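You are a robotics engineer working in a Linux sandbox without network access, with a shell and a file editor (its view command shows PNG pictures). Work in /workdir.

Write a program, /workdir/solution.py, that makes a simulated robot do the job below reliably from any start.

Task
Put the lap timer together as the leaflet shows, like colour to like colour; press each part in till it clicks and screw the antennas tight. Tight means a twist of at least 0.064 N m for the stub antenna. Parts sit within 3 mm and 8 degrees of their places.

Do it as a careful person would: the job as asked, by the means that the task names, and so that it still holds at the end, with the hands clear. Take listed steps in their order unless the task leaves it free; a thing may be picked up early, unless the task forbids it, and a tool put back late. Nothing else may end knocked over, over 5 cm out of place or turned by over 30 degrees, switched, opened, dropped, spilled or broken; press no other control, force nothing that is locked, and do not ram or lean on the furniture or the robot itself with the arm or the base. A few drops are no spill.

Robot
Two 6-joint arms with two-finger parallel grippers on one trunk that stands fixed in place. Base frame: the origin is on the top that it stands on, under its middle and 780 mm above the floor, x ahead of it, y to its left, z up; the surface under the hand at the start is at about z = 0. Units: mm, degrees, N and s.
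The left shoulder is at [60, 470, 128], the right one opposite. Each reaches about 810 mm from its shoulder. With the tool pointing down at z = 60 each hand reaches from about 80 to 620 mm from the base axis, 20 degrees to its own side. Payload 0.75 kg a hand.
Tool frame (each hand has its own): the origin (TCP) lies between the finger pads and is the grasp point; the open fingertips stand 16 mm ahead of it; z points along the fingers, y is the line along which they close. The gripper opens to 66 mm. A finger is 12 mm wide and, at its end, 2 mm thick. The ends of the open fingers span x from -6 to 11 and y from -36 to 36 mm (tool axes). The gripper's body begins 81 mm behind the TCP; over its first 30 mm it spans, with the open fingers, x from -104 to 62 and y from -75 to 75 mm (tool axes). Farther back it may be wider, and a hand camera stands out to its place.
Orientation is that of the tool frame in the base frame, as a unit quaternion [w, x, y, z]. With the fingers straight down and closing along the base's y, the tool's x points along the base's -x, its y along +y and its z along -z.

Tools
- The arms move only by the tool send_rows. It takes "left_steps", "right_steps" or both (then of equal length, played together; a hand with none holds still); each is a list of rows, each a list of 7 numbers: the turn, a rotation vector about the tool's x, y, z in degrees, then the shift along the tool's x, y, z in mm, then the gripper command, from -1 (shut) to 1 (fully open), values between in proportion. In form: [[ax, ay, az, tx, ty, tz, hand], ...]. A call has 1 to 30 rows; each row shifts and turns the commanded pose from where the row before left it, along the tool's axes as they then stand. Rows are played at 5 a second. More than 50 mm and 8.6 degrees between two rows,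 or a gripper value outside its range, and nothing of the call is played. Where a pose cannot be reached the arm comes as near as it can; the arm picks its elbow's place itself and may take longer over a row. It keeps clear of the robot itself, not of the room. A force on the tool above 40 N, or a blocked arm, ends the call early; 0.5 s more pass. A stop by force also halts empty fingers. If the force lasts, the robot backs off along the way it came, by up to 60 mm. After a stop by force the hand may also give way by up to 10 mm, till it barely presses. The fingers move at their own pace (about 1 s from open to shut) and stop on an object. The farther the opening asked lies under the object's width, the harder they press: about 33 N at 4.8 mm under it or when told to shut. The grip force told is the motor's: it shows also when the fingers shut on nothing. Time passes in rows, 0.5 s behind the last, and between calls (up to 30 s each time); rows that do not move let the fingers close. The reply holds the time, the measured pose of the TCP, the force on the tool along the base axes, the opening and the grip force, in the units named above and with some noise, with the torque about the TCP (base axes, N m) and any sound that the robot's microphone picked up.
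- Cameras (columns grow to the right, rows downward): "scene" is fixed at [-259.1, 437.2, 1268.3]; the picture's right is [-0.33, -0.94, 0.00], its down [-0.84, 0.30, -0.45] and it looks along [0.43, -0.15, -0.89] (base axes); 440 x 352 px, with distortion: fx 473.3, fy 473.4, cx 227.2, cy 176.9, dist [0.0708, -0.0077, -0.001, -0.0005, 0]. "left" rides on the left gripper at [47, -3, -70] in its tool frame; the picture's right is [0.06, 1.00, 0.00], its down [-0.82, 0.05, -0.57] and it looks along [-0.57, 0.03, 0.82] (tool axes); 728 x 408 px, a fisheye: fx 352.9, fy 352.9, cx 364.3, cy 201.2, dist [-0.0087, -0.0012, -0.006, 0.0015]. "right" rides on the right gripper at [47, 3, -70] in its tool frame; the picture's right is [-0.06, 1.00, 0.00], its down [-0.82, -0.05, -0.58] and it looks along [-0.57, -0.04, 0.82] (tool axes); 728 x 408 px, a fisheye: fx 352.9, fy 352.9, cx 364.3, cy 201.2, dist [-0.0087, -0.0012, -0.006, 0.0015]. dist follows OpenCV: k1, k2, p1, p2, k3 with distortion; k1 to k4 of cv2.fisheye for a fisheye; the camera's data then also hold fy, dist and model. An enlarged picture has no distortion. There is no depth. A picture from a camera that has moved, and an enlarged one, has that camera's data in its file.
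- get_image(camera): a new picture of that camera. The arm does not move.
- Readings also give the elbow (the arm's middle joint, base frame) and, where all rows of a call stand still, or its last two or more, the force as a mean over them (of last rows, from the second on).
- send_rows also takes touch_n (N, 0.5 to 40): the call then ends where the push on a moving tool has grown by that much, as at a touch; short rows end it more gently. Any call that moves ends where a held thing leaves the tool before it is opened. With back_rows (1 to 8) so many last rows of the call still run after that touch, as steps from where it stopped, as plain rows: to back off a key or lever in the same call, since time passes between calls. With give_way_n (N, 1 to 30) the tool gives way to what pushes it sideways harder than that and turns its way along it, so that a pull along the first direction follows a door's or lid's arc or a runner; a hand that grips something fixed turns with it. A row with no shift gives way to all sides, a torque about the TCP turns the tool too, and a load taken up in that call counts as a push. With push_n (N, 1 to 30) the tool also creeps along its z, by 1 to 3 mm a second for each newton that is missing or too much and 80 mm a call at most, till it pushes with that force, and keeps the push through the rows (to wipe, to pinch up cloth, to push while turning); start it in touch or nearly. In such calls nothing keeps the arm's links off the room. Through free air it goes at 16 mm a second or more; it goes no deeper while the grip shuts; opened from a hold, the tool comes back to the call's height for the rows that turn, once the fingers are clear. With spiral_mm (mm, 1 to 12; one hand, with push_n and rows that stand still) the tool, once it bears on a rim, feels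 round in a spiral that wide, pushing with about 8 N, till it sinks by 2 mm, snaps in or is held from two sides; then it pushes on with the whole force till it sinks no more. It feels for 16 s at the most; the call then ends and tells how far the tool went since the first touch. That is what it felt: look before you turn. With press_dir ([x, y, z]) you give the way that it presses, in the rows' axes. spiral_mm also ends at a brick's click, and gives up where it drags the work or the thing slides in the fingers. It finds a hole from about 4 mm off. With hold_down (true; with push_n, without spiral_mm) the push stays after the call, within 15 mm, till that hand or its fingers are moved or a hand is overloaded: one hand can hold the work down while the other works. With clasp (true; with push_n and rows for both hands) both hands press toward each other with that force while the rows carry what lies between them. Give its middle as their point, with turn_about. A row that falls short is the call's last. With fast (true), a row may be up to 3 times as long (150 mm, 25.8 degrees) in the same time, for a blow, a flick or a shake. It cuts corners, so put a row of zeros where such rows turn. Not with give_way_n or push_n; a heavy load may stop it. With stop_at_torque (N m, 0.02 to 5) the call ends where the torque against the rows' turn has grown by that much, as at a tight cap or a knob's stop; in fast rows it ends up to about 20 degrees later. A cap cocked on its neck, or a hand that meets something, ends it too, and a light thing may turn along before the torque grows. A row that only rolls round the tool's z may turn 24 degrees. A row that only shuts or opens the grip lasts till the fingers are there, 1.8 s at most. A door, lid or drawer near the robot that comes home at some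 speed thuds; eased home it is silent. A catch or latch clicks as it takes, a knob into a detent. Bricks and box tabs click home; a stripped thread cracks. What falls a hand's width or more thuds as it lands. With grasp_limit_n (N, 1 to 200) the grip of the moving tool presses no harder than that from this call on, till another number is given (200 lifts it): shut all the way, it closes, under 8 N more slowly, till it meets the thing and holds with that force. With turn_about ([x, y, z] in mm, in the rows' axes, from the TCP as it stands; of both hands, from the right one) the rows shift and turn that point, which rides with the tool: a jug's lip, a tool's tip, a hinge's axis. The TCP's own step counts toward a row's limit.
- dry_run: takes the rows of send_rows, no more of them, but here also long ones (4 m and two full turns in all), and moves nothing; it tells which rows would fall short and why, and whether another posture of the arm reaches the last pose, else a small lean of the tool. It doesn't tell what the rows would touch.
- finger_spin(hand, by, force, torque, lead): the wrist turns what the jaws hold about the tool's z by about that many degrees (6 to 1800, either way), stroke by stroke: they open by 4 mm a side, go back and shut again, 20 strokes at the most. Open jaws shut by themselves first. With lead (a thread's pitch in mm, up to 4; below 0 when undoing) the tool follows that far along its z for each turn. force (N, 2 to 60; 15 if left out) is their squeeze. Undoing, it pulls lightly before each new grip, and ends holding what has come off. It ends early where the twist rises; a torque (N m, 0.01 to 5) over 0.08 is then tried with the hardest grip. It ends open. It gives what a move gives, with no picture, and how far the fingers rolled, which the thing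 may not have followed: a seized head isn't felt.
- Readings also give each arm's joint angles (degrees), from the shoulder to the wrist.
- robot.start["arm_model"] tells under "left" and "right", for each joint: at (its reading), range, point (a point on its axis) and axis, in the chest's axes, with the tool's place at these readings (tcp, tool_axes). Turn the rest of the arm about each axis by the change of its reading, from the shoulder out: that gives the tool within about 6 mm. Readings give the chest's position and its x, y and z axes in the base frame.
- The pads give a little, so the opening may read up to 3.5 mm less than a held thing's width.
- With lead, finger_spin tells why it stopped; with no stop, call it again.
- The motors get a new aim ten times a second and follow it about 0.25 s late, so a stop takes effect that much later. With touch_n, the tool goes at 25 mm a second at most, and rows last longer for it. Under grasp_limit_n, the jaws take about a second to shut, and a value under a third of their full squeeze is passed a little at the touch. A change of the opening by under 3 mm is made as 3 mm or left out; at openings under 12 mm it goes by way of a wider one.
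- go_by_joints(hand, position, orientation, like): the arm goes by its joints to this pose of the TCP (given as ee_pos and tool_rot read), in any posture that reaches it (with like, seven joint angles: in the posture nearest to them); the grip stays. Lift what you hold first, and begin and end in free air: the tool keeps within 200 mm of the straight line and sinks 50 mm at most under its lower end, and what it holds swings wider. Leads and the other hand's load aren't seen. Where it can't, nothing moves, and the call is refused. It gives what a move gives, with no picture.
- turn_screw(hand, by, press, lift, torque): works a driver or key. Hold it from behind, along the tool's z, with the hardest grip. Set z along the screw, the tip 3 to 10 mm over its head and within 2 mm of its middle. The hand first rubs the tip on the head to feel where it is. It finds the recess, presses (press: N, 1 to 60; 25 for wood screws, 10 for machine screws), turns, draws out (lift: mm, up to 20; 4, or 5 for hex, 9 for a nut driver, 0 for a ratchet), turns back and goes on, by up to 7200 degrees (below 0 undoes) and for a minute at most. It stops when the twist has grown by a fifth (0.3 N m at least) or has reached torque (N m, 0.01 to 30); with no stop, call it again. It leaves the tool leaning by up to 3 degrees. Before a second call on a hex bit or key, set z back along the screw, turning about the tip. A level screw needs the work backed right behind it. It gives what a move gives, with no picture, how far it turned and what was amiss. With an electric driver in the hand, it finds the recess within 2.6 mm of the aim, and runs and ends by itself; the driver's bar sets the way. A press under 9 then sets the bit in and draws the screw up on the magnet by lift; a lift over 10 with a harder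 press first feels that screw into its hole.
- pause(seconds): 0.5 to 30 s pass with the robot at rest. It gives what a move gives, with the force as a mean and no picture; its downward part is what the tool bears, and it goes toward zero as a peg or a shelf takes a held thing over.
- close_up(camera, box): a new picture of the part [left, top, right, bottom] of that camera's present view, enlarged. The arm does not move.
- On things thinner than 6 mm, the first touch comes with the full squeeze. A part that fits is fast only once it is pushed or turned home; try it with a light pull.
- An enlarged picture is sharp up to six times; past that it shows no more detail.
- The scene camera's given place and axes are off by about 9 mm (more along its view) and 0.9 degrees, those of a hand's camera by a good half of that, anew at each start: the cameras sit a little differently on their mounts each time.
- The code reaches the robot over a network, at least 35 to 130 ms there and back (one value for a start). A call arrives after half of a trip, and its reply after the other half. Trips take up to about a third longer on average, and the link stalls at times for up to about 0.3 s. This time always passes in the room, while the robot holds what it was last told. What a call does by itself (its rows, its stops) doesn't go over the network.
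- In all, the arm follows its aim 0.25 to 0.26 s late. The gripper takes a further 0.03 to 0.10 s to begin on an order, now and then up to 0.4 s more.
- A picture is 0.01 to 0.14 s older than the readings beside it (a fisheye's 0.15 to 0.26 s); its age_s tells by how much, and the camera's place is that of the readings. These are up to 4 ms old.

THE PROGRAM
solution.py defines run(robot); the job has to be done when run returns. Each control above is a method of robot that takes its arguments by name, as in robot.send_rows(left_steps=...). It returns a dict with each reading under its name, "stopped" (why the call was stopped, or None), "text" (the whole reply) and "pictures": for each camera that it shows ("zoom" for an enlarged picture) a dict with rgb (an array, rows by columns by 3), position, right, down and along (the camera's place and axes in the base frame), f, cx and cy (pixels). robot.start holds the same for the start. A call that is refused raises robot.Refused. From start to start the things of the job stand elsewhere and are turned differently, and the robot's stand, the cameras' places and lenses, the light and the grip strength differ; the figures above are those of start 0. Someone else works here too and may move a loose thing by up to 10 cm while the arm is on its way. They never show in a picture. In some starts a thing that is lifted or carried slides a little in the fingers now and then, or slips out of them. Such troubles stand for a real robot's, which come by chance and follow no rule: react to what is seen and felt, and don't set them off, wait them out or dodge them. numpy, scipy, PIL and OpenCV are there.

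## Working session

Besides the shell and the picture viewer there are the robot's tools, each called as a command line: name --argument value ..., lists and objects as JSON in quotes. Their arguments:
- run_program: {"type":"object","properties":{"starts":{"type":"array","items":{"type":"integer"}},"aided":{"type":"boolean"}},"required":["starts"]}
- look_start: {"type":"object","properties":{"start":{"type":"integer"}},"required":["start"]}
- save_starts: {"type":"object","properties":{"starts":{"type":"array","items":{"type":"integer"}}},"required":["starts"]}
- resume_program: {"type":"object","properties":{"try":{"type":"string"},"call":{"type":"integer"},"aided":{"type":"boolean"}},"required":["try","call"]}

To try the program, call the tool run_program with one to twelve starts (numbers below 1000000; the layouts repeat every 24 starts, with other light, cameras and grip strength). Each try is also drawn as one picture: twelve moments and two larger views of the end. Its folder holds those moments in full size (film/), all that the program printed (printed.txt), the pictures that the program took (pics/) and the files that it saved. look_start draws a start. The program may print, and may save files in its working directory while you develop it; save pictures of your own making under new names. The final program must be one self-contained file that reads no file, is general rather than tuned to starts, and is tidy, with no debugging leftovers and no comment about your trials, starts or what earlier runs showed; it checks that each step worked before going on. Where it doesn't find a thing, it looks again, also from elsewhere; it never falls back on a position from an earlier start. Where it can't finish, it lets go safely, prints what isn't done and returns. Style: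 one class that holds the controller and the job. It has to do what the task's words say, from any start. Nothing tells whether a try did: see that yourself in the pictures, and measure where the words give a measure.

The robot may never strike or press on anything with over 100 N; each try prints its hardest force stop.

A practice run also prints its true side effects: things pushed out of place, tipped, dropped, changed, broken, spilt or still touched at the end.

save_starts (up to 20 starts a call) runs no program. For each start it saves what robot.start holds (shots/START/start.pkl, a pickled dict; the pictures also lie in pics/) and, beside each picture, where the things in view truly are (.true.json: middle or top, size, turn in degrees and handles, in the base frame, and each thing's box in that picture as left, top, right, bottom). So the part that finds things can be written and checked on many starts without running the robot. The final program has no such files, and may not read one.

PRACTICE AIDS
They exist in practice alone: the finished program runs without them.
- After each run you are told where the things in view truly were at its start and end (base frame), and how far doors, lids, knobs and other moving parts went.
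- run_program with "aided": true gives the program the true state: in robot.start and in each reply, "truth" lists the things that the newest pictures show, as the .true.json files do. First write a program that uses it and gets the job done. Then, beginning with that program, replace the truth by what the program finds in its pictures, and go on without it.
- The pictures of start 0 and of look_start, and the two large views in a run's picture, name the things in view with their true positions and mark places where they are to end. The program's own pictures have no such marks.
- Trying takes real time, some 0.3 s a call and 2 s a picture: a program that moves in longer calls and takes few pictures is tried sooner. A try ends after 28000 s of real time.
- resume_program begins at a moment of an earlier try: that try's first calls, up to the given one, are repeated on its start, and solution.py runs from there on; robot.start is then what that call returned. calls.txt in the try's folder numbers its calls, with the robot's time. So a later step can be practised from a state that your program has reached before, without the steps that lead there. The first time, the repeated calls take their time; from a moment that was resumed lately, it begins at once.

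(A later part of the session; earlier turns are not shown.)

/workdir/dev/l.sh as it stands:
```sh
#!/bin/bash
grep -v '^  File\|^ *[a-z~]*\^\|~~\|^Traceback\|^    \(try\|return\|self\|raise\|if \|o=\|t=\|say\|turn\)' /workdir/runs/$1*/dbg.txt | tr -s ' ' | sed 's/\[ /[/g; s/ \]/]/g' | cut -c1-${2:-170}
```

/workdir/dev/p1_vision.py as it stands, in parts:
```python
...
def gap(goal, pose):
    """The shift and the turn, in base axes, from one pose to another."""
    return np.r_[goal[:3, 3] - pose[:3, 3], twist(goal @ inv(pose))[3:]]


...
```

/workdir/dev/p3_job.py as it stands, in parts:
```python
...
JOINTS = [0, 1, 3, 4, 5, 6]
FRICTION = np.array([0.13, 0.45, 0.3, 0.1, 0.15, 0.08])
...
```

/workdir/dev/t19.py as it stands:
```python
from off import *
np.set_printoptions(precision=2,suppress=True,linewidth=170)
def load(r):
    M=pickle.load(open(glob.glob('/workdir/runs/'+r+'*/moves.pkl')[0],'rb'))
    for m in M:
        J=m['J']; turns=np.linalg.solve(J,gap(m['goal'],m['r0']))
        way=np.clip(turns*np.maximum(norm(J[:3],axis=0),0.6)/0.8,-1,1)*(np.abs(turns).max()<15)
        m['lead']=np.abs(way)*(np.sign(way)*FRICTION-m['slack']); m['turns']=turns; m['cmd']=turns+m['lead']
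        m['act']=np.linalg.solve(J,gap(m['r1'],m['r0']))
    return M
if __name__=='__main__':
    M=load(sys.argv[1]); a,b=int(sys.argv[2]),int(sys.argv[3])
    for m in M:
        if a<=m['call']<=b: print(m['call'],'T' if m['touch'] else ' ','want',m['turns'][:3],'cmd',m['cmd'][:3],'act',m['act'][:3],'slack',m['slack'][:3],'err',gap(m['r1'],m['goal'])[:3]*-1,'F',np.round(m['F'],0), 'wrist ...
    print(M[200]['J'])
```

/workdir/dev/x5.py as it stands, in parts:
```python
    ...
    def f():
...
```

```bash
cd /workdir/dev; ./l.sh 043_start37 220 | head -150
```

```text
== aim 0 0 spiral
 ! call 226 ['went: [6.7, 12.9, -0.6]']
 after 12s #226 t 325.1 tool [285. 250.8 44. 28. 10. -132.5] F [-1.47, -0.66, 7.49] T [-0.25, 0.01, -0.02] w 20.5 elb 391.0
 p0 base 0.79 243 [293. 294.6 0.3] lean [-1. -0.] rise 0.5 
 held 0.44 0.78/13 SLID[1.1 0.4 2.3 -0.2 5.6 -0.1] [3.8 0.3 -26.7 -4.6 -18. 29.8] miss [9. 12.5 -1.7] h -1.7
== aim 0 0 rub
 peck from [-0.4 0.1 0.8] #229
 rub [0. 1.8] [1.2 -1. -1.7] [0.2, 0.6, 0.1]
 rub [-2. 0.] [1.1 -1. -1.8] [1.2, -0.3, 0.5]
 rub [-0. -2.2] [0.7 -2.6 -2.3] [-2.8, 4.5, -0.1]
 rub [2.5 -0.] [2.9 -1.6 -2.] [-0.2, 0.2, 1.0]
 rub [0. 2.8] [2.8 -1. -2.6] [2.7, -6.2, 2.7]
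 rub [-3. 0.] [1.7 -2.1 -2.4] [1.0, -1.3, -0.3]
 rub [-0. -3.2] [2.2 -3.5 -1.8] [-2.5, 3.9, -0.1]
 rub [3.5 -0.] [5.3 -2.2 -2.1] [-0.3, 0.8, 1.9]
 rub [0. 3.8] [4.8 -0.8 -2.3] [5.0, -5.2, 0.9]
 rub [-4. 0.] [2.8 -0.9 -2.3] [1.8, 0.3, 0.3]
 rub [-0. -4.] [1.1 -3.4 -1.1] [-2.1, 3.7, 0.5]
 rub [4. -0.] [4.7 -2.4 -1.1] [-1.2, 0.3, 1.8]
 after 19s #242 t 347.8 tool [280.8 237.9 44.6 21.3 9.3 -133.] F [-1.2, 0.3, 1.8] T [0.16, 0.1, 0.14] w 20.5 elb 390.0
 p1 base 0.84 212 [293. 294.6 0.3] lean [-0.9 0.] rise 0.4 
 held 0.73 1.00/13 [3.8 0.4 -26.7 -4.6 -18. 29.8] miss [2.6 -1.9 -1.2] h -1.2
== aim -1.5 0 spiral
 ! call 248 ['went: [-6.3, 3.1, -4.1]', 'stopped in row 3: sank']
 after 16s #248 t 370.7 tool [268.9 241. 39.2 21.1 9.9 -132.8] F [-1.71, -0.22, 7.53] T [0.21, 0.09, 0.1] w 20.5 elb 389.9
 p2 base 0.85 222 [293.4 294.3 0.3] lean [-1. -0.] rise 0.7 
 held 0.71 0.81/13 [3.7 0.3 -26.7 -4.6 -18.1 29.8] miss [-9.4 1.8 -6.6] h -6.6
== aim -1.5 0 rub
 peck from [-1.4 0.2 1.8] #254
 rub [0. 1.8] [-1.2 -0.7 -2.6] [-2.1, -1.5, 9.0]
 rub [-2. 0.] [-1.2 -0.8 -2.6] [-1.7, 2.0, 7.3]
 rub [-0. -2.2] [-1.1 -0.7 -2.5] [-5.2, 5.7, 8.4]
 rub [2.5 -0.] [-1. -0.8 -2.4] [-4.4, 0.4, 8.2]
 rub [0. 2.8] [-0.9 -0.9 -2.6] [2.7, -7.8, 5.7]
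 rub [-3. 0.] [-1. -0.7 -2.5] [2.1, -3.4, 6.0]
 rub [-0. -3.2] [-1. -0.8 -2.5] [-4.2, 5.1, 5.4]
 rub [3.5 -0.] [-0.8 -0.9 -2.5] [-4.7, 3.0, 9.0]
 rub [0. 3.8] [-0.7 -0.9 -2.6] [1.2, -6.2, 9.3]
 rub [-4. 0.] [-0.7 -0.7 -2.6] [1.3, -0.5, 5.7]
 rub [-0. -4.] [-0.7 -0.8 -2.5] [-3.4, 6.6, 9.6]
 rub [4. -0.] [-0.6 -1. -2.5] [-4.0, 0.7, 9.0]
 after 19s #267 t 396.9 tool [275.9 238.6 43.2 21.6 10.1 -133.5] F [-4.0, 0.7, 9.0] T [0.24, 0.14, 0.01] w 20.5 elb 389.0
 p3 base 0.86 223 [293.3 294.5 0.3] lean [-1. -0.1] rise 0.6 
 held 0.59 0.85/13 SLID[-2.7 0.1 3.1 0.1 -10.3 0.1] [9.6 0.4 -28.9 -7.4 -28.1 29.4] miss [-6. -3.9 -6.6] h -6.6
== aim 0 2 spiral
 ! call 272 ['went: [3.4, 1.1, -1.4]']
 after 18s #272 t 420.1 tool [280.9 241.4 42.1 35. 13.8 -130.1] F [0.42, 0.77, 7.54] T [0.13, 0.03, 0.12] w 20.5 elb 370.0
 p4 base 0.82 254 [293.4 294.2 0.3] lean [-1.1 0.] rise 0.4 
 held 0.61 0.79/13 SLID[2. -0.1 -2.4 -0.2 9. -0.1] [4.4 0.4 -27.7 -4.8 -19.4 29.8] miss [6. 5.6 -3.9] h -3.9
== aim 0 2 rub
 peck from [-0.7 2.4 1.9] #275
 rub [0. 1.8] [-0.2 2.7 -3.8] [1.0, -1.6, 1.9]
 after 3s #277 t 427.2 tool [276.2 242.2 43. 22.7 10.1 -133.5] F [1.0, -1.6, 1.9] T [0.11, 0.13, 0.12] w 20.5 elb 389.9
 p5 base 0.85 224 [293.4 294.6 0.3] lean [-1. -0.1] rise 0.5 
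 held 0.86 0.86/1 [4.4 0.4 -27.7 -4.8 -19.4 29.8] miss [-2. 3. -3.9] h -3.9
== aim 0 -2 spiral
 ! call 282 ['went: [-11.2, 0.1, -1.2]']
 after 18s #282 t 450.2 tool [266.3 234.4 38. 24.1 9.4 -134.4] F [-1.34, -0.72, 7.38] T [0.12, 0.04, 0.07] w 20.5 elb 386.0
 p6 base 0.89 273 [293.5 294.6 0.3] lean [-1. -0.] rise 0.4 
 held 0.63 0.76/13 [4.9 -0.1 -27.4 -4.7 -19.3 29.8] miss [-12.2 -4.9 -9.] h -9.0
== aim 0 -2 rub
 peck from [-0.4 -1.7 1.3] #288
 rub [0. 1.8] [0. -0.5 -2.8] [1.2, -2.7, 1.9]
 rub [-2. 0.] [-1.3 -0.3 -3.7] [0.4, -0.1, 0.7]
 after 4s #291 t 462.5 tool [275.8 239.7 43.1 22.8 10.2 -133.2] F [0.4, -0.1, 0.7] T [0.01, 0.04, 0.05] w 20.5 elb 389.1
 p7 base 0.81 219 [292.9 294.7 0.2] lean [-1. -0.1] rise 0.5 
 held 0.60 1.00/13 SLID[-1.2 -0.2 -0.6 -0. -7.6 0.] [8. 0.2 -26.3 -6.7 -26.8 29.5] miss [-4.8 -2.1 -3.6] h -3.6
== aim 3 0 spiral
 ! call 300 ['went: [1.3, 8.4, -4.8]', 'stopped in row 3: sank']
 after 18s #300 t 489.9 tool [282. 243.8 38.6 32.2 10.5 -132.6] F [-1.2, -1.92, 6.83] T [-0.06, -0.09, -0.07] w 20.5 elb 380.1
 p8 base 0.73 244 [293.3 294.5 0.2] lean [-1. -0.] rise 0.2 
 held 0.67 0.72/13 [7.5 0.4 -26.8 -6.7 -26.7 29.5] miss [4.9 3.9 -8.7] h -8.7
== aim 3 0 rub
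 peck from [3.3 -0.7 1.5] #304
 rub [0. 1.8] [3.4 -0.1 -3.] [-0.4, -1.9, 2.6]
 rub [-2. 0.] [2.9 -0.3 -3.4] [0.6, 1.3, 1.5]
 after 4s #307 t 499.4 tool [278.6 239.3 43. 31.7 13.8 -132.] F [0.6, 1.3, 1.5] T [-0.08, -0.01, -0.08] w 20.5 elb 374.1
 p9 base 0.77 263 [292.9 294.6 0.] lean [-1.1 0.] rise 0.4 
 held 0.85 0.85/1 [8. 0.2 -26.3 -6.7 -26.8 29.5] miss [0.5 -0.1 -3.3] h -3.3
== aim 0 0 spiral
 ! call 312 ['went: [5.9, 13.8, -1.5]']
 after 12s #312 t 516.2 tool [282. 251.8 41.4 31.8 12.8 -131.9] F [-0.99, -1.1, 7.59] T [-0.21, 0.01, -0.09] w 20.2 elb 382.1
 p10 base 0.69 248 [292.6 294.5 -0.] lean [-1.1 0.2] rise 0.3 
 held 0.71 0.79/13 [6.8 0.2 -27. -6.8 -27. 29.5] miss [5.3 13. -5.4] h -5.4
== aim 0 0 rub
 peck from [0.1 0. 2.9] #316
 rub [0. 1.8] [-0.6 0.7 -6.2] [1.0, -1.6, 1.2]
 after 3s #318 t 524.9 tool [273.8 239.5 40.1 32.1 14.1 -131.6] F [1.0, -1.6, 1.2] T [-0.03, 0.0, 0.04] w 20.2 elb 371.9
 p11 base 0.81 250 [293.1 294.6 -0.] lean [-1.1 0.1] rise 0.2 
 held 0.25 1.00/13 SLID[0.9 0. 1. -0. -7. 0.] [9.2 0.2 -26.2 -8.6 -33.6 29.2] miss [-5. -0.5 -7.] h -7.0
FZ [-6.3 -6.1 -1.8 1.9 2.8 3.]
WALL 817 {'send_rows': 320, 'close_up': 22} cpu 8 calls 320 pics 12 t 527.4
```

```bash
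cd /workdir/dev; for r in 042_start35 042_start61 042_start40 037_start40; do echo "#### $r"; ./l.sh $r 200 | awk '/^===== /{f=($2=="beeper")} f' | grep -v 'p[0-9]* base\|p[0-9]* rack\|sight' | awk '/peck from/{gsub(/#.*/,""); printf "%s ->",$0; next} {print}' | cut -c1-150 | tail -42; done
```

```text
#### 042_start35
 held 1.00 1.00/1 [9.6 -0.4 -21.2 44.6 -11.9 -144.1] miss [0.1 1. -0.9] h -0.9
 peck from [-0.1 0.1 1.1]  -> held 0.83 0.83/1 [9.6 -0.4 -21.2 44.6 -11.9 -144.1] miss [1.8 1.4 0.1] h 0.1
 peck from [-0.1 -0.4 2.]  -> held 1.00 1.00/1 [9.6 -0.4 -21.2 44.6 -11.9 -144.1] miss [1.9 -0.7 0.] h 0.0
 peck from [1.3 1.2 1.7]  -> held 0.97 0.97/1 [9.6 -0.4 -21.1 44.6 -11.9 -144.2] miss [2.8 0.5 0.2] h 0.2
 peck from [-1.1 -0.9 1.8]  -> held 0.96 0.96/1 [9.6 -0.4 -21.2 44.6 -11.9 -144.1] miss [0.8 -1.2 0.] h 0.0
 peck from [0.5 -1.1 1.6]  -> held 0.98 0.98/1 [9.6 -0.3 -21.1 44.6 -11.9 -144.2] miss [2.6 -0.3 0.2] h 0.2
 peck from [-1.3 1.2 2.]  -> held 1.00 1.00/1 [9.6 -0.4 -21.2 44.6 -11.9 -144.1] miss [0.5 1. -0.8] h -0.8
 held 1.00 1.00/1 [9.6 -0.4 -21.2 44.6 -11.9 -144.1] miss [0.1 1. -1.9] h -1.9
TROUBLE the beeper did not go into its place
===== beeper #335 p81
 travelled 5s #338 t 497.3 tool [283.7 158.1 84.6 38.6 16.3 -126.7] F [-0.25, -0.44, 2.46] T [0.16, 0.09, 0.14] w 20.5 elb 324.9
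 held 0.99 0.99/1 [9.8 -0.2 -21.2 44.6 -11.9 -144.2] miss [5.4 -80.9 42.7] h 42.7
 held 1.00 1.00/1 [9.8 -0.2 -21.2 44.6 -11.9 -144.2] miss [-1.8 0.7 28.6] h 28.6
 held 1.00 1.00/1 [9.8 -0.2 -21.2 44.6 -11.9 -144.2] miss [2.1 0.6 14.9] h 14.9
 held 1.00 1.00/1 [9.8 -0.2 -21.2 44.6 -11.9 -144.2] miss [0.4 -0.2 6.9] h 6.9
 peck from [-0.3 0.2 1.3]  -> held 1.00 1.00/1 [9.8 -0.2 -21.2 44.6 -11.9 -144.2] miss [1.6 1.2 -0.] h -0.0
 peck from [-0.2 -0.2 1.5]  -> held 0.96 0.96/1 [9.8 -0.2 -21.2 44.6 -11.9 -144.2] miss [1.7 0.6 -0.] h -0.0
 peck from [0.5 -0.2 1.8]  -> held 0.96 0.96/1 [9.7 -0.3 -21.2 44.6 -11.9 -144.1] miss [2.6 1.1 0.1] h 0.1
 peck from [-0.7 0.1 2.]  -> held 0.99 0.99/1 [9.7 -0.3 -21.2 44.6 -11.9 -144.1] miss [2.5 0.3 0.] h 0.0
 peck from [-0. -0.8 2.9]  -> held 1.00 1.00/1 [9.8 -0.2 -21.2 44.6 -11.9 -144.2] miss [1.9 -0.6 -0.1] h -0.1
 peck from [-0.4 -0.7 1.2]  -> held 1.00 1.00/1 [9.8 -0.2 -21.2 44.6 -11.9 -144.2] miss [1.1 -1. -0.2] h -0.2
 peck from [0.7 0.9 2.]  -> held 0.92 0.92/5 [9.7 -0.2 -21.2 44.6 -11.9 -144.1] miss [3.4 0.1 0.1] h 0.1
 peck from [-1.2 -2.2 1.5]  -> held 1.00 1.00/1 [9.8 -0.2 -21.2 44.6 -11.9 -144.2] miss [1.1 -2.3 0.6] h 0.6
 peck from [1.5 -2.1 2.6]  -> held 0.98 0.98/1 [9.7 -0.2 -21.2 44.6 -11.9 -144.2] miss [2.3 0.2 -0.] h -0.0
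 peck from [-1.3 0.6 1.8]  -> held 1.00 1.00/1 [9.8 -0.2 -21.2 44.6 -11.9 -144.2] miss [0.5 0.1 -0.7] h -0.7
 held 1.00 1.00/1 [9.8 -0.2 -21.2 44.6 -11.9 -144.2] miss [0.5 0.3 -1.] h -1.0
TROUBLE the beeper did not go into its place
===== beeper #415 p96
 travelled 6s #418 t 589.2 tool [282.5 158.7 83.3 38.8 16.3 -126.9] F [-0.37, 0.4, 2.23] T [0.13, 0.05, 0.07] w 20.5 elb 325.0
 held 0.99 0.99/1 [9.9 -0.1 -21.2 44.6 -11.9 -144.2] miss [4.4 -80.6 41.6] h 41.6
 held 1.00 1.00/1 [9.9 -0.1 -21.2 44.6 -11.9 -144.2] miss [-1.9 0.3 28.5] h 28.5
 held 0.96 0.96/1 [9.9 -0.1 -21.2 44.6 -11.9 -144.2] miss [2.1 0.8 14.6] h 14.6
 held 1.00 1.00/1 [9.9 -0.1 -21.2 44.6 -11.9 -144.2] miss [0.4 -0.5 7.1] h 7.1
 peck from [0.9 0.1 1.5]  -> held 0.97 0.97/1 [9.8 -0.1 -21.2 44.6 -11.9 -144.2] miss [2.1 1.2 -0.2] h -0.2
 peck from [0.1 -0.1 0.9]  -> held 1.00 1.00/1 [9.9 -0.1 -21.2 44.6 -11.9 -144.2] miss [2.2 0.2 -0.1] h -0.1
 peck from [-0.3 1.1 0.8]  -> held 0.98 0.98/1 [9.9 -0.2 -21.1 44.5 -11.9 -144.2] miss [2.5 0.3 -0.2] h -0.2
 peck from [-0.6 -0.1 2.1]  -> held 0.92 0.92/1 [9.9 -0.1 -21.2 44.6 -11.9 -144.2] miss [0.7 1. -1.9] h -1.9
 held 1.00 1.00/1 [9.9 -0.1 -21.2 44.6 -11.9 -144.2] miss [0.6 0.8 -4.2] h -4.2
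 before #454 t 628.6 tool [279.5 240.2 38.2 39.3 17.2 -127.3] F [0.2, -0.5, 2.4] T [0.16, 0.07, 0.17] w 20.5 elb 359.0
 ! call 455 ['heard: snap', "stopped in row 12: touch"]
 pushed #456 t 633.2 tool [277.4 239.6 34.1 39.9 16.7 -128.] F [1.27, -1.63, -0.4] T [-0.04, -0.21, -0.09] w 20.2 elb 358.0
 seat 1.00 17 [-13.5 -50.9 10.5 -0.2 0.7 75.] off 0.2
#### 042_start61
 grip cost 24 tool [154.7 -10.8 22.8 1.5 14.8 0.5] open 42 0.7s
 travelled 3s #186 t 259.7 tool [175.6 -12.5 107. 1. 15.2 0.3] F [3.83, -11.29, -0.19] T [0.16, 0.12, -0.05] w 41.9 elb 263.0
TROUBLE the beeper is not where it was
===== beeper #189 p52
 travelled 2s #190 t 266.1 tool [203.6 -9.8 197.8 -5.5 14.3 -34.5] F [-2.78, 7.24, -3.4] T [-0.18, -0.1, 0.07] w 65.7 elb 264.0
 p52 seek beeper 0.80 [83.5 41.7 11. -109.1 32.4 108.1] 2s
 grip cost 516 DETOUR tool [76.5 56.3 19.3 -42.3 18. -33.8] open 31 7.0s
 travelled 8s #192 t 274.1 tool [115.6 99.7 75.6 -42.8 18.6 -34.1] F [2.64, -5.21, -2.66] T [0.06, 0.11, -0.21] w 30.7 elb 395.0
 p54 seek beeper 0.82 [79.1 44.2 4.3 -56.6 20.3 127.9] 0s
 grip cost 215 DETOUR tool [78.3 55.6 23.3 -27.2 35.1 -16.8] open 31 6.6s
 travelled 10s #195 t 282.8 tool [129.6 85.1 89.5 -27.8 34.8 -16.8] F [-3.19, 4.24, 0.27] T [-0.13, -0.05, 0.16] w 30.7 elb 362.1
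 reached [-0.1 -0.2 0.7]
 grip #206 t 294.4 tool [80. 54.6 22.7 -27. 34.9 -16.1] F [-0.89, 4.41, 3.02] T [0.09, 0.04, -0.13] w 20.5 elb 312.0
SET DOWN
 travelled 10s #209 t 302.5 tool [155.6 204.8 74.2 7.7 19.9 -45.] F [2.45, -5.78, -2.4] T [-0.19, -0.04, 0.05] w 20.5 elb 383.0
 ! call 212 ["stopped in row 9: touch"]
===== beeper #215 p59
 grip cost 132 tool [153.1 216.8 25.6 -15.4 -9.9 -33.7] open 42 3.7s
 travelled 8s #216 t 317.6 tool [148.5 241. 111. -16. -10.4 -33.3] F [1.54, -2.98, 0.49] T [-0.07, 0.05, 0.01] w 42.2 elb 555.0
 p60 seek beeper 0.97 [161.3 204.4 2.4 -55. 23.5 118.2] 1s
 grip cost 117 tool [153.6 215.5 22.8 -12.9 -8.4 -40.4] open 42 4.0s
 travelled 6s #219 t 324.4 tool [148.5 236.4 104.2 -12.7 -8. -40.3] F [-1.6, 3.25, -2.29] T [-0.18, -0.17, -0.02] w 42.2 elb 533.0
 reached [-0.2 0.3 -0.2]
 grip #227 t 332.5 tool [153. 216.6 22.6 -12.8 -7.9 -40.5] F [-0.12, -0.39, 2.99] T [0.18, 0.05, -0.02] w 20.5 elb 453.0
 travelled 10s #231 t 340.1 tool [279.3 156.5 84.5 38.1 22. -115.5] F [-0.27, -0.69, 2.54] T [0.16, 0.08, 0.12] w 20.5 elb 300.0
 held 1.00 1.00/1 [9.4 -0. -22.1 -51.6 -6.8 157.4] miss [-1.9 -79.3 40.] h 40.0
 held 1.00 1.00/1 [9.3 -0. -22. -51.6 -6.8 157.4] miss [2.7 0.8 30.3] h 30.3
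 held 0.97 0.97/1 [9.3 -0. -22. -51.6 -6.8 157.4] miss [2.1 1.2 14.7] h 14.7
 held 1.00 1.00/1 [9.4 -0.2 -22. -51.6 -6.8 157.4] miss [1.1 2.2 5.6] h 5.6
 peck from [0.2 -0.1 1.4]  -> held 1.00 1.00/1 [9.4 -0. -22.1 -51.6 -6.8 157.4] miss [1.8 0.2 0.1] h 0.1
 peck from [-0.1 -0.5 1.8]  -> held 1.00 1.00/1 [9.4 -0.1 -22. -51.6 -6.8 157.4] miss [1.5 2.2 0.1] h 0.1
 peck from [0.6 -0.3 2.2]  -> held 1.00 1.00/1 [9.4 -0.1 -22. -51.6 -6.8 157.4] miss [2.9 0.8 0.1] h 0.1
 peck from [-0.9 0.3 1.4]  -> held 1.00 1.00/1 [9.4 -0. -22.1 -51.6 -6.8 157.4] miss [1.3 0.5 0.] h 0.0
 peck from [-0.3 0.8 1.7]  -> held 1.00 1.00/1 [9.4 -0. -22.1 -51.6 -6.8 157.4] miss [1.5 0.5 0.] h 0.0
 peck from [0.4 -0.8 1.8]  -> held 0.97 0.97/1 [9.3 -0.1 -22.1 -51.6 -6.8 157.4] miss [2. 0.8 -0.1] h -0.1
 peck from [1.4 1. 1.4]  -> held 1.00 1.00/1 [9.4 -0.1 -22. -51.6 -6.8 157.4] miss [2.7 2. 0.] h 0.0
 peck from [0.3 -2. 1.3]  -> held 1.00 1.00/1 [9.4 -0. -22.1 -51.6 -6.8 157.4] miss [-0.6 0. -1.5] h -1.5
 held 1.00 1.00/1 [9.4 -0. -22.1 -51.6 -6.8 157.4] miss [-0.7 -0.2 -2.9] h -2.9
 before #296 t 414.8 tool [282.5 237.3 39.7 38.2 21.8 -116.5] F [1.7, -0.7, 3.5] T [0.16, 0.0, 0.09] w 20.5 elb 336.9
 ! call 297 ['heard: snap', "stopped in row 12: touch"]
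 pushed #298 t 419.6 tool [279.6 237.4 34.8 38.2 21.8 -116.7] F [0.92, 0.88, -3.25] T [-0.36, -0.08, -0.19] w 20.5 elb 336.0
 seat 1.00 40 [-13.5 -50.8 10.7 -0.4 0.9 45.] off 0.5
#### 042_start40
===== beeper #177 p47
 grip cost 290 DETOUR tool [495.3 76.5 22.2 11. -20.7 -25.3] open 31 5.0s
 travelled 11s #180 t 239.8 tool [464.5 66.8 111.8 11.9 -20.9 -25.2] F [-0.38, 0.54, 1.72] T [-0.17, -0.02, -0.04] w 30.8 elb 275.3
 p48 seek beeper 0.97 [502.8 80.3 3.9 1.2 1.4 0.3] 0s
 grip cost 82 tool [499.1 77.3 28.7 29.9 10.5 -147.3] open 42 1.0s
 travelled 7s #183 t 246.3 tool [471.3 58.5 106. 30.1 10.4 -147.2] F [-4.75, 6.77, -0.2] T [-0.05, 0.1, 0.02] w 41.6 elb 246.1
 reached [-1.5 -0.9 5.9]
TROUBLE the hand did not get to the beeper
===== beeper #210 p54
 grip cost 113 tool [500.1 78. 33.7 0.8 -22.3 0.1] open 31 5.4s
 travelled 11s #212 t 284.2 tool [465.4 74.7 118.5 0.5 -22.7 -0.1] F [7.9, -9.8, -0.11] T [0.18, 0.07, 0.02] w 30.8 elb 297.0
 p55 seek beeper 1.00 [504.1 79.5 4.4 1.6 0.7 3.7] 1s
 grip cost 92 tool [501.8 77. 29.9 8.8 -23.1 32.8] open 42 3.7s
 travelled 6s #215 t 290.9 tool [476.5 56.6 120.7 5.8 -24.1 32.7] F [-3.36, 4.61, -0.01] T [0.07, 0.13, 0.03] w 41.6 elb 245.9
 reached [-0.4 0.1 0.2]
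 grip #239 t 315.6 tool [503.2 72.5 35.4 8.1 -23.4 32.7] F [1.24, -1.24, -0.14] T [0.13, 0.09, 0.03] w 20.3 elb 247.0
 travelled 14s #244 t 324.4 tool [275.1 168.9 81.8 -7.4 -24.7 -30.] F [0.51, -0.42, 2.42] T [0.1, 0.1, 0.06] w 20.3 elb 424.0
 held 0.76 0.76/5 [-8.8 0.1 -28.1 -6.1 23.5 -29.6] miss [-8.8 -78.3 33.4] h 33.4
 held 0.71 0.81/13 [-8.9 0.1 -27.9 -6. 23.5 -29.6] miss [2.1 -0.5 31.6] h 31.6
 held 0.96 0.96/1 [-8.9 0.2 -28. -6. 23.6 -29.6] miss [0.2 -0.7 13.7] h 13.7
 held 0.83 0.83/5 [-8.9 0.2 -28. -6. 23.6 -29.6] miss [-1.4 1.7 5.9] h 5.9
 peck from [0.1 -0.1 1.]  -> held 0.65 0.90/13 SLID[0.9 -0.1 -1.1 -0.5 -0. 0.2] [-9.7 0.2 -27. -5.6 23.6 -29.7] miss [-1.3 0.8 -1.9] h -1.9
 peck from [0.1 0.3 1.4]  -> held 0.99 0.99/1 [-9.8 0.2 -26.8 -5.5 23.8 -29.7] miss [0.8 -1.6 0.8] h 0.8
 peck from [-0.5 -0.8 0.5]  -> held 0.97 0.97/1 [-9.8 0.2 -26.8 -5.5 23.8 -29.7] miss [-0. -1.1 0.8] h 0.8
 peck from [0. -0.5 1.6]  -> held 0.98 0.98/1 [-9.8 0.3 -26.8 -5.6 23.9 -29.7] miss [0.8 -2.1 0.8] h 0.8
 peck from [-0.7 -0. 1.2]  -> held 0.88 0.88/5 [-9.9 0.1 -26.6 -5.6 23.7 -29.7] miss [-0.8 0.8 -3.8] h -3.8
 before #289 t 373.8 tool [282.3 246.7 43.8 -7. -23.8 -29.2] F [-0.2, -0.9, 2.2] T [0.14, 0.12, 0.11] w 20.3 elb 449.1
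 ! call 290 ['heard: snap', "stopped in row 11: touch"]
 pushed #291 t 378.3 tool [282.9 246.4 41.1 -7.5 -24.8 -30.] F [-0.5, 1.17, -1.91] T [-0.04, -0.26, -0.06] w 20.3 elb 449.1
 seat 0.94 89 [-13.5 -51. 12.1 -0.2 0.4 -60.] off 1.9
#### 037_start40
===== beeper #168 p47
 grip cost 293 DETOUR tool [497. 75.4 22.2 11. -20.7 -25.4] open 31 3.3s
 travelled 7s #171 t 218.5 tool [466.8 68.2 104.2 11.2 -21.5 -25.6] F [2.59, -3.41, 1.3] T [0.03, 0.09, 0.01] w 30.8 elb 276.1
 p48 seek beeper 0.97 [504.7 77.3 2.3 0.2 0.5 0.2] 0s
 grip cost 80 tool [500.6 74.7 27.1 30.7 8.9 -147.1] open 42 0.7s
 travelled 5s #174 t 224.0 tool [469.6 55.9 105.3 30.9 8.7 -146.8] F [-7.34, 9.69, -1.27] T [-0.1, 0.03, 0.01] w 41.6 elb 245.0
 grip #195 t 245.0 tool [499.5 74.1 29.6 29.9 8.6 -146.9] F [3.54, -4.34, -0.94] T [0.08, -0.04, 0.0] w 20.3 elb 252.1
 travelled 11s #200 t 253.6 tool [274. 163.2 86.4 28.6 11. -134.1] F [-0.43, -0.62, 1.85] T [0.13, 0.07, 0.07] w 20.3 elb 344.1
 held 1.00 1.00/1 [4.9 -0. -27.4 -31.4 -8.5 147.1] miss [-9.5 -77.9 37.] h 37.0
 held 1.00 1.00/1 [4.9 -0. -27.4 -31.4 -8.5 147.1] miss [-0.5 1.2 28.5] h 28.5
 held 1.00 1.00/1 [4.8 0. -27.4 -31.4 -8.5 147.1] miss [-3.2 2.4 12.7] h 12.7
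 held 0.96 0.96/1 [4.9 -0. -27.4 -31.4 -8.5 147.1] miss [-0.9 0. 7.8] h 7.8
 peck from [-0.2 0.2 1.]  -> held 1.00 1.00/1 [4.9 -0. -27.4 -31.4 -8.5 147.1] miss [-2.1 1.1 -0.1] h -0.1
 peck from [0.1 0.4 1.5]  -> held 1.00 1.00/1 [4.9 -0. -27.4 -31.4 -8.5 147.1] miss [-1.3 0.3 -0.2] h -0.2
 peck from [1.4 1. 0.8]  -> held 1.00 1.00/1 [4.9 -0. -27.4 -31.4 -8.5 147.1] miss [-1.1 1.5 -0.1] h -0.1
 peck from [-0.6 2.1 1.2]  -> held 1.00 1.00/1 [4.8 0. -27.4 -31.4 -8.5 147.1] miss [-3.7 2.7 -0.] h -0.0
 peck from [0.2 0.5 1.4]  -> held 1.00 1.00/1 [4.9 -0. -27.4 -31.4 -8.5 147.1] miss [-1. 1.5 -0.2] h -0.2
 peck from [0.5 -0.8 1.3]  -> held 1.00 1.00/1 [4.7 -0. -27.4 -31.1 -8.5 147.2] miss [-2. -0.2 -0.1] h -0.1
 peck from [1. -0.8 1.]  -> held 1.00 1.00/1 [4.9 -0. -27.4 -31.4 -8.5 147.1] miss [-0.5 0.3 -4.5] h -4.5
 before #251 t 307.2 tool [281.6 242.6 41.8 27.9 11.3 -134.4] F [0.1, 0.5, 1.8] T [0.03, -0.05, -0.02] w 20.3 elb 380.0
 ! call 252 ['heard: snap', "stopped in row 12: touch"]
 pushed #253 t 311.7 tool [283.3 241.1 39.1 28.9 10.2 -134.5] F [-0.14, 1.38, -0.64] T [-0.01, -0.04, -0.04] w 20.3 elb 380.3
 seat 1.00 18 [-13.5 -51. 10.4 -0.2 0.5 15.] off 0.1
```

```bash
cd /workdir/dev; cat > t20.py <<'E'
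from t19 import *
runs=[r.split('/')[-1] for r in sorted(glob.glob('/workdir/runs/042_*'))]
rows=[]
for r in runs:
    M=load(r)
    for m in M: m['dq']=(np.array(m['q1'])-m['q0'])[JOINTS]
    S=[m for m in M if np.abs(m['turns']).max()<4 and not m['touch']]
    d=np.array([m['dq']-m['act'] for m in S]); 
    # sequences of consecutive free short moves
    seqs=[];cur=[]
    for a,m in zip([None]+M,M):
        ok=np.abs(m['turns']).max()<6 and not m['touch'] and m['F'][2]<9
        if not ok or a is None or norm(gap(a['r1'],m['r0'])[:3])>0.5 or a['touch']:
            if len(cur)>2: seqs.append(cur)
            cur=[]
        if ok: cur.append(m)
    def resid(j,f,key):
        out=[]
        for s in seqs:
            sl=None
            for m in s:
                if sl is not None:
                    e=sl+m['cmd'][j]; out.append(m[key][j]-(e-np.clip(e,-f,f))); sl=np.clip(e-m[key][j],-f,f)
                if abs(m[key][j])>0.15: sl=np.sign(m[key][j])*f
        return np.array(out)
    fs=np.arange(0,0.9,0.025); res=[]
    for j in range(6):
        e=[np.sqrt(np.mean(np.minimum(resid(j,f,'dq')**2,0.5))) for f in fs]; k=np.argmin(e)
        e0=np.sqrt(np.mean(np.minimum(resid(j,FRICTION[j],'dq')**2,0.5)))
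        res.append('%.2f(%.2f|%.2f)'%(fs[k],e[k],e0))
    print(r,'dq-act sd',d.std(0),' '.join(res), 'err',np.sqrt(np.mean([gap(m['r1'],m['goal'])[:3]**2 for m in S if norm(gap(m['r0'],m['goal'])[:3])<3],axis=0)))
E
python3 t20.py
```

```text
042_start29 dq-act sd [0.09 0.09 0.12 0.13 0.1  0.16] 0.10(0.13|0.13) 0.55(0.13|0.15) 0.30(0.18|0.18) 0.05(0.32|0.33) 0.12(0.21|0.21) 0.05(0.37|0.37) err [0.73 0.75 0.9 ]
042_start33 dq-act sd [0.09 0.1  0.14 0.09 0.11 0.13] 0.10(0.11|0.12) 0.48(0.18|0.18) 0.25(0.26|0.26) 0.08(0.15|0.15) 0.10(0.23|0.23) 0.08(0.23|0.23) err [0.84 0.82 1.07]
042_start35 dq-act sd [0.12 0.08 0.11 0.08 0.09 0.17] 0.12(0.11|0.11) 0.85(0.15|0.20) 0.28(0.21|0.21) 0.08(0.15|0.15) 0.12(0.21|0.21) 0.08(0.22|0.22) err [0.71 0.69 1.06]
042_start37 dq-act sd [0.14 0.11 0.18 0.08 0.09 0.17] 0.15(0.13|0.13) 0.58(0.14|0.15) 0.30(0.18|0.18) 0.10(0.15|0.15) 0.12(0.20|0.20) 0.05(0.23|0.23) err [0.94 0.93 0.76]
042_start39 dq-act sd [0.08 0.1  0.15 0.09 0.1  0.11] 0.15(0.10|0.10) 0.75(0.16|0.20) 0.25(0.19|0.20) 0.10(0.16|0.16) 0.10(0.23|0.24) 0.10(0.20|0.20) err [0.63 0.64 1.31]
042_start40 dq-act sd [0.09 0.17 0.26 0.14 0.15 0.16] 0.15(0.13|0.13) 0.53(0.23|0.23) 0.28(0.30|0.30) 0.10(0.18|0.18) 0.08(0.27|0.28) 0.05(0.25|0.25) err [0.88 0.9  1.68]
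042_start41 dq-act sd [0.08 0.14 0.25 0.08 0.15 0.11] 0.18(0.10|0.11) 0.68(0.17|0.20) 0.35(0.28|0.28) 0.10(0.16|0.16) 0.10(0.26|0.27) 0.05(0.22|0.23) err [0.7  0.56 1.42]
042_start44 dq-act sd [0.09 0.08 0.09 0.11 0.1  0.16] 0.15(0.12|0.12) 0.83(0.19|0.22) 0.28(0.22|0.22) 0.08(0.22|0.23) 0.15(0.22|0.22) 0.08(0.28|0.28) err [0.75 0.78 1.05]
042_start45 dq-act sd [0.07 0.08 0.12 0.08 0.1  0.1 ] 0.12(0.08|0.08) 0.88(0.19|0.21) 0.28(0.23|0.23) 0.05(0.17|0.17) 0.12(0.21|0.21) 0.08(0.20|0.20) err [0.59 0.64 0.95]
042_start53 dq-act sd [0.09 0.13 0.24 0.09 0.15 0.13] 0.12(0.12|0.12) 0.73(0.19|0.21) 0.30(0.24|0.24) 0.10(0.15|0.15) 0.12(0.24|0.24) 0.08(0.23|0.23) err [0.73 0.71 1.26]
042_start56 dq-act sd [0.09 0.09 0.12 0.09 0.1  0.14] 0.15(0.11|0.11) 0.55(0.18|0.20) 0.33(0.21|0.22) 0.10(0.14|0.14) 0.12(0.21|0.22) 0.08(0.22|0.22) err [0.74 0.74 1.  ]
042_start61 dq-act sd [0.09 0.13 0.21 0.08 0.12 0.12] 0.15(0.12|0.12) 0.68(0.16|0.19) 0.30(0.26|0.26) 0.12(0.15|0.15) 0.15(0.25|0.25) 0.05(0.21|0.21) err [0.71 0.75 1.02]
```

```bash
cd /workdir/dev; cat > pecks.py <<'E'
import sys,glob,re
for f in sorted(sum((glob.glob('/workdir/runs/%s*/dbg.txt'%a) for a in sys.argv[1:]),[])):
    out=[];name=None;tr=[]
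    for l in open(f):
        if l.startswith('====='):
            n=l.split('#')[0][6:].strip()
            if n!=name or (not trouble and not detour): out.append([n,0,0])
            name=n; trouble=False; detour=False
        if 'peck from' in l: out[-1][1]+=1
        if 'TROUBLE' in l: trouble=True; out[-1][2]+=1; tr.append(l.strip()[12:])
        if 'DETOUR' in l or 'SHOVE' in l: detour=True
        if l.startswith('WALL'): w=l.split()
    print(f.split('/')[-2],' '.join('%s%d%s'%(n[0],p,'!'*t) for n,p,t in out),'t',w[-1])
E
python3 pecks.py 042 037
```

```text
037_start29 r2 y1 g2 b2 p2 b2 c2!! h64!!!!!!!! t 1803.0
037_start33 r1 y1 g1 b1 p1 b1 c2! h14!!! a2 a1 a1 a1 t 1479.1
037_start35 r1 y1 g1 b3 p1 b8 c2 h2! a6 a3 a1 a2 t 1274.5
037_start37 r1 y1 g2 b1 p1 b2 c1 c1!! h2 a0!!!!!!!! t 1628.8
037_start40 r1 y1 g1 b1 p1 b7 c1 c1 h0!!!!!!!! t 916.5
037_start42 r1 y1 g1 b1 p1 b2 c1 c1 h1 a2 a1 a1 a1 t 1020.3
037_start53 r1 y3 g1 b1 p0!!!!!!!! t 335.8
037_start56 r1 y2 g1 b1 p1 b1 c1! c1!! h0!!!!!!!! t 933.1
037_start57 r1 y1 g1 b1 p2 b1 c2 h1 a1 a1 a1 a3 t 1109.0
037_start61 r1 y2 g1 b2 p0!!!!!!!! t 446.4
037_start68 r1 y1 g1 b1 p1 b2! c1 c1 h1 a5 a1 a1 a2 t 1036.0
037_start70 r4 y1 g1 b2 p6 b1! c1 c1! h1 a1 a1 a1 a3 t 1133.6
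042_start29 r1 y3 g1 b1 p1 b40!!!! c1!! c1 h1 a2 a1 a1 a1!!!!!!!! t 1754.9
042_start33 r1 y1 g1 b1 p1 b1 c3 h2 a4 a1 a1 a2 t 1130.8
042_start35 r1 y1 g1 b1 p1 b24!! c1 c1 h1 a10 a1 a2 a2 t 1427.3
042_start37 r1 y1 g1 b1 p1 b53!!!!!!!! t 870.7
042_start39 r1 y1 g1 b1 p1 b1 c1 c1! h1 a1 a2 a1 a1 t 1074.9
042_start40 r1 y1 g1 b1 p1 b5! c1! c1 h3 a2 a1 a1 a2 t 1198.2
042_start41 r1 y1 g1 b1 p1 b1 c1! c1! h2 a1 a2 a1 a1 t 1002.8
042_start44 r1 y1 g2 b3 p1 b12! c1 c1 h1 a1 a2 a1 a1 t 1148.8
042_start45 r1 y1 g2 b2 p1 b2 c1 c1 h1 a2 a1 a1 a1 t 1023.1
042_start53 r2 y1 g1 b2 p1 b1 c3!! c1 h1 a8 a1 a2 a1 t 1254.4
042_start56 r1 y1 g2 b1 p1 b1 c1 c1!!! h1 a8 a4 a4 a1 t 1250.8
042_start61 r1 y2 g1 b1 p1 b8! c1 c1 h1 a4! a1 a5 a2 t 1378.5
```

```bash
cd /workdir/dev; for r in 042_start35 042_start53 042_start56 042_start61; do echo "#### $r"; ./l.sh $r 200 | awk '/^===== /{f=($2=="antenna"); if(f)print} f&&/peck from/{gsub(/#.*/,""); printf "%s ->",$0; p=1; next} f&&p&&/held/{print; p=0} f&&/before/{print}' | cut -c1-130 | head -24; done
```

```text
#### 042_start35
===== antenna #607 p144
 peck from [-0.7 0.3 1.4]  -> held 0.86 0.86/5 [0.3 -0.5 -67.9 -0.5 0.3 75.] miss [1.5 0.3 -1.2] h -1.2
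 peck from [-0.2 0.1 1.6]  -> held 0.88 0.88/5 [0.2 -0.4 -67.9 -0.4 0.3 75.] miss [0.9 0.1 -1.3] h -1.3
 peck from [0.9 0.4 2.]  -> held 0.90 0.90/5 [-0.2 -0.4 -67.8 -0.2 0.7 75.] miss [1.7 -0.1 -1.1] h -1.1
 peck from [-0.5 0.1 1.8]  -> held 0.89 0.89/5 [-0.4 -0.5 -67.8 -0.1 0.9 75.] miss [0.7 0.6 -1.1] h -1.1
 peck from [-0.8 1.7 1.]  -> held 0.89 0.89/5 [-0.9 -0.6 -67.7 0.1 1.4 75.] miss [0.7 1.2 -0.8] h -0.8
 peck from [-0.4 -0.6 1.2]  -> held 0.90 0.90/5 [-0.9 -0.5 -67.7 0.2 1.3 75.] miss [1.3 -1. -0.9] h -0.9
 peck from [0.8 1.4 1.1]  -> held 0.95 0.95/1 [-0.9 -0.5 -67.7 0.2 1.2 75.] miss [2.2 2.3 -0.9] h -0.9
 peck from [-1. -0.9 1.8]  -> held 0.90 0.90/5 [-0.9 -0.4 -67.7 0.3 1.2 75.] miss [1.1 -1.6 -0.9] h -0.9
 peck from [0.9 -0.7 1.3]  -> held 0.91 0.91/5 [-1.2 -0.4 -67.6 0.4 1.5 75.] miss [2.3 0.4 -0.8] h -0.8
 peck from [-1.5 0.6 1.5]  -> held 0.91 0.91/5 [-1.5 -0.5 -67.6 0.6 1.8 75.] miss [-0.3 0.9 -1.4] h -1.4
 before #700 t 950.0 tool [352. 363.4 99. -0.4 -1.5 -55.7] F [-0.9, 0.4, 3.1] T [0.05, 0.26, 0.0] w 14.5 elb 458.0
===== antenna #745 p169
 peck from [-0. 0. 1.5]  -> held 0.90 0.90/5 [-1.6 -0.1 -66.7 -0. 1.7 15.] miss [-0. -0.2 -2.8] h -2.8
 before #768 t 1066.2 tool [352.4 320.8 99.9 0.5 -0.7 -10.4] F [0.2, -0.2, 2.0] T [0.14, 0.19, 0.02] w 14.5 elb 443.0
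===== antenna #813 p180
 peck from [0.4 0.5 2.4]  -> held 0.87 0.87/5 [-0.5 -0.1 -66.7 -0.2 0.1 15.] miss [1. -0.4 -1.5] h -1.5
 peck from [-0.1 -0.3 1.5]  -> held 0.89 0.89/5 [-2.6 0.1 -66.4 0.2 2. 15.] miss [0. 0.3 -0.7] h -0.7
 before #849 t 1194.2 tool [352.4 279.9 99.7 -0.5 -1.8 -24.1] F [1.7, -1.8, 2.1] T [0.1, 0.14, 0.02] w 14.5 elb 429.8
===== antenna #894 p194
 peck from [0.2 0.2 1.5]  -> held 0.91 0.91/5 [0.8 0.1 -68.4 -0.2 -1.2 30.] miss [1.4 0. -0.4] h -0.4
 peck from [0.3 -1.2 4.1]  -> held 0.96 0.96/1 [0.7 0.1 -68.4 -0.2 -1. 30.] miss [-0.2 0.1 -2.4] h -2.4
 before #935 t 1335.8 tool [354.7 237.8 102. 0.4 1. -38.1] F [-0.4, -0.1, 3.7] T [0.12, 0.19, 0.02] w 14.5 elb 405.1
#### 042_start53
===== antenna #433 p108
 peck from [0.9 -0.1 2.2]  -> held 0.76 0.76/5 [1. -0.5 -67.7 -0.6 0.1 75.] miss [3. 0.4 0.3] h 0.3
 peck from [-0.2 -0.1 2.3]  -> held 0.76 0.76/5 [0.8 -0.5 -67.6 -0.4 0.3 75.] miss [2.1 -0.7 0.2] h 0.2
 peck from [0.7 0.1 1.1]  -> held 0.79 0.79/5 [-0.3 -0.8 -67.5 -0.1 1.3 75.] miss [2. 0.3 0.4] h 0.4
 peck from [-1.6 0.7 1.7]  -> held 0.75 0.75/5 [-0.8 -0.8 -67.4 0.3 1.7 75.] miss [1.9 -0. 0.4] h 0.4
 peck from [0.2 1.2 0.9]  -> held 0.73 0.81/13 [-1.8 -0.9 -67.2 0.8 2.6 75.] miss [1.3 1.6 0.6] h 0.6
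 peck from [-0.3 -0.6 1.5]  -> held 0.71 0.82/13 [-1.8 -0.8 -67.2 1. 2.6 75.] miss [1.7 -0.7 0.5] h 0.5
 peck from [1.2 1.2 1.8]  -> held 0.47 0.83/13 SLID[1. 0. -1.8 0.2 2.6 -0.] [-2.7 -0.7 -65.9 0.9 2.6 75.] miss [1.4 2.6 1.8] h 1.8
 peck from [-1.2 -1.9 1.5]  -> held 0.91 0.91/5 [-2.1 0.2 -65.9 1.5 1.6 75.] miss [-1. 0.5 -3.3] h -3.3
 before #511 t 731.9 tool [398.7 364.4 98.7 -0.7 -2.3 -56.1] F [-3.6, 4.6, 20.2] T [-0.07, 0.24, 0.06] w 14.6 elb 446.9
===== antenna #559 p129
 peck from [0.2 -0.2 1.7]  -> held 0.90 0.90/5 [1.2 0.3 -69.1 0.2 -0.6 15.] miss [-0.1 0.5 -1.8] h -1.8
 before #592 t 871.1 tool [399. 322.7 102.4 -0.2 0.4 -11.4] F [1.8, -0.6, 2.3] T [0.07, 0.16, 0.0] w 14.6 elb 430.0
===== antenna #640 p143
 peck from [0.1 -0.6 2.2]  -> held 0.84 0.84/5 [0.6 0.5 -68.8 0.5 -0. 15.] miss [1.2 0.7 -0.6] h -0.6
 peck from [1.3 -1.7 2.1]  -> held 0.91 0.91/5 [0.7 0.5 -68.7 0.5 -0.1 15.] miss [0.4 -0.5 -1.3] h -1.3
 before #686 t 1021.6 tool [400.6 280.9 102.4 -0.5 -0.4 -25.9] F [1.8, -0.2, 2.2] T [0.06, 0.15, -0.01] w 14.6 elb 414.0
===== antenna #730 p158
 peck from [-2.2 0.3 1.8]  -> held 0.94 0.94/1 [-13. -0.1 -67.1 3. 11.9 29.9] miss [0.2 0.4 -3.] h -3.0
 before #769 t 1157.3 tool [402.5 237.8 101.4 -2.5 -12.3 -25.4] F [0.9, -1.3, 3.1] T [0.1, 0.18, 0.04] w 14.6 elb 411.7
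#### 042_start56
===== antenna #454 p120
 peck from [-0. -0.2 1.3]  -> held 0.79 0.79/5 [0.7 -0.5 -68. -1.5 -0. 75.] miss [3.7 0.6 -0.6] h -0.6
 peck from [-0.3 0.3 2.1]  -> held 0.79 0.79/5 [0.3 -0.5 -68. -1.2 0.3 75.] miss [1.9 0.2 -0.9] h -0.9
 peck from [0.6 0.2 2.1]  -> held 0.81 0.81/5 [0.3 -0.4 -67.9 -1.2 0.3 75.] miss [2. 0.7 -0.6] h -0.6
 peck from [0.6 0.8 1.1]  -> held 0.83 0.83/5 [0.3 -0.2 -67.9 -1.1 0.1 75.] miss [3.1 0.1 -0.7] h -0.7
 peck from [0.9 0.4 2.1]  -> held 0.81 0.81/5 [0. -0.3 -67.9 -0.9 0.4 75.] miss [2. 1. -0.6] h -0.6
 peck from [0.4 -0.3 1.6]  -> held 0.84 0.84/5 [-0.1 -0.2 -67.9 -0.8 0.5 75.] miss [1.6 -0.2 -0.5] h -0.5
 peck from [0.6 1.2 0.7]  -> held 0.86 0.86/5 [-0.5 -0.2 -67.8 -0.5 0.8 75.] miss [2.4 1.3 -0.5] h -0.5
 peck from [-0.3 -1.5 1.9]  -> held 0.82 0.82/5 [-0.7 -0.1 -67.7 -0.4 0.9 75.] miss [-0.6 0.1 -3.7] h -3.7
 before #535 t 719.3 tool [358.8 360.3 100. 0.6 -0.9 -51.4] F [1.5, -0.6, 3.0] T [0.11, 0.17, -0.01] w 14.5 elb 453.1
===== antenna #582 p141
 peck from [-0.9 -0.4 1.1]  -> held 0.87 0.87/5 [-1.8 -0.2 -66.8 -0.4 1.9 30.] miss [2.1 -0.5 -0.6] h -0.6
 peck from [0.2 0.4 1.6]  -> held 0.84 0.84/5 [-2.2 -0.1 -66.7 -0.1 2.2 30.] miss [2.5 1.4 -0.6] h -0.6
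 peck from [0.7 -0.4 1.7]  -> held 0.84 0.84/5 [-2.3 0. -66.7 -0. 2.3 30.] miss [2.3 -0.3 -0.5] h -0.5
 peck from [-1.5 0.6 1.9]  -> held 0.86 0.86/5 [-2.2 0.1 -66.7 -0. 2.2 30.] miss [-0.4 0.4 -2.1] h -2.1
 before #641 t 875.9 tool [358.3 317.1 100.6 0.2 -2.5 -36.1] F [1.4, -0.5, 3.0] T [0.09, 0.12, -0.05] w 14.5 elb 442.0
===== antenna #697 p159
 peck from [0.3 -0.4 2.2]  -> held 0.83 0.83/5 [-1.7 0. -67.5 -0.5 1. 15.] miss [1.1 -0.4 -0.9] h -0.9
 peck from [0.2 -0.3 1.8]  -> held 0.85 0.85/5 [-3.1 0.4 -67.2 0. 2.2 15.] miss [1.4 -0.2 -0.8] h -0.8
 peck from [1.4 -0. 1.3]  -> held 0.42 0.85/13 SLID[0.5 0.1 -0.9 -1.2 3.4 0.1] [-4.6 0.9 -66.6 0.6 3.3 15.] miss [1.2 -1.2 -0.4] h
 peck from [-1.5 0.1 0.8]  -> held 0.88 0.88/5 [-4.7 0.8 -66.6 0.6 3.4 15.] miss [0.6 -0.4 -0.8] h -0.8
 before #759 t 1043.8 tool [359. 275.9 99.7 -1.2 -3.6 -19.8] F [-0.5, 0.2, 2.9] T [0.12, 0.28, 0.02] w 14.5 elb 428.0
===== antenna #806 p177
 peck from [0.2 0.2 1.3]  -> held 0.88 0.88/5 [0.3 1.1 -68.8 0.4 -0.8 15.] miss [-0.6 -0.8 -1.8] h -1.8
#### 042_start61
===== antenna #537 p126
===== antenna #559 p131
 peck from [0.1 -0.1 1.4]  -> held 0.90 0.90/5 [0.6 -0.8 -68.3 -0.8 0.4 60.] miss [0.5 1. -0.1] h -0.1
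 peck from [-0.3 0.7 0.7]  -> held 0.90 0.90/5 [0.6 -0.6 -68.3 -0.6 0.3 60.] miss [0.9 1.8 -0.] h -0.0
 peck from [0.6 -0.1 1.2]  -> held 0.90 0.90/5 [-0.6 -0.6 -68.1 0. 1.3 60.] miss [2. 0.1 0.1] h 0.1
 peck from [-1.3 0.1 1.6]  -> held 0.90 0.90/5 [-1. -0.5 -68. 0.2 1.6 60.] miss [-0.5 0.2 -3.1] h -3.1
 before #608 t 842.1 tool [358.1 359.9 100.9 0.3 -1.3 -47.1] F [-0.4, 0.3, 3.1] T [0.02, 0.18, 0.05] w 14.5 elb 452.9
===== antenna #657 p146
 peck from [-0.4 0.3 1.2]  -> held 0.91 0.91/5 [0. -0.5 -63.7 -0.5 0.3 15.] miss [-0.1 0.4 -1.7] h -1.7
 before #686 t 975.4 tool [356.7 317.8 96.4 0.6 -0.7 -16.9] F [0.5, -2.0, 3.0] T [0.08, 0.15, -0.04] w 14.5 elb 439.0
===== antenna #734 p159
 peck from [0.4 0.3 1.]  -> held 0.89 0.89/5 [1.1 -0.3 -67.6 -0.5 -0.3 30.] miss [2.8 -0.7 -0.7] h -0.7
 peck from [0.5 0.1 1.8]  -> held 0.87 0.87/5 [1. -0.1 -67.6 -0.3 -0.3 30.] miss [1.3 -0.1 -0.6] h -0.6
 peck from [0.5 -0.2 2.1]  -> held 0.87 0.87/5 [1.1 -0. -67.6 -0.2 -0.3 30.] miss [2. 1.2 -0.5] h -0.5
 peck from [-0.5 -0.3 1.9]  -> held 0.88 0.88/5 [1. 0.1 -67.6 -0. -0.3 30.] miss [0.8 -0.2 -0.1] h -0.1
 peck from [0.7 0.6 2.1]  -> held 0.89 0.89/5 [1. 0.2 -67.6 0.1 -0.3 30.] miss [0.2 0.2 -1.4] h -1.4
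 before #790 t 1135.6 tool [356.3 276.6 100.4 -0.3 0.1 -31.1] F [-0.3, 0.0, 3.4] T [0.16, 0.2, -0.03] w 14.5 elb 424.1
===== antenna #834 p176
 peck from [-0.6 -0.4 1.6]  -> held 0.84 0.84/5 [-1.2 -0.1 -68.6 -0.2 -0.4 30.] miss [1.2 0.8 -1.4] h -1.4
 peck from [-1.1 -0.2 3.8]  -> held 0.86 0.86/5 [-1.2 -0. -68.6 -0.1 -0.4 30.] miss [0.4 0.2 -2.1] h -2.1
 before #871 t 1272.0 tool [359.3 235.6 102.5 0.2 -0.1 -29.9] F [-1.4, 0.4, 2.8] T [0.02, 0.12, 0.02] w 14.5 elb 405.1
```

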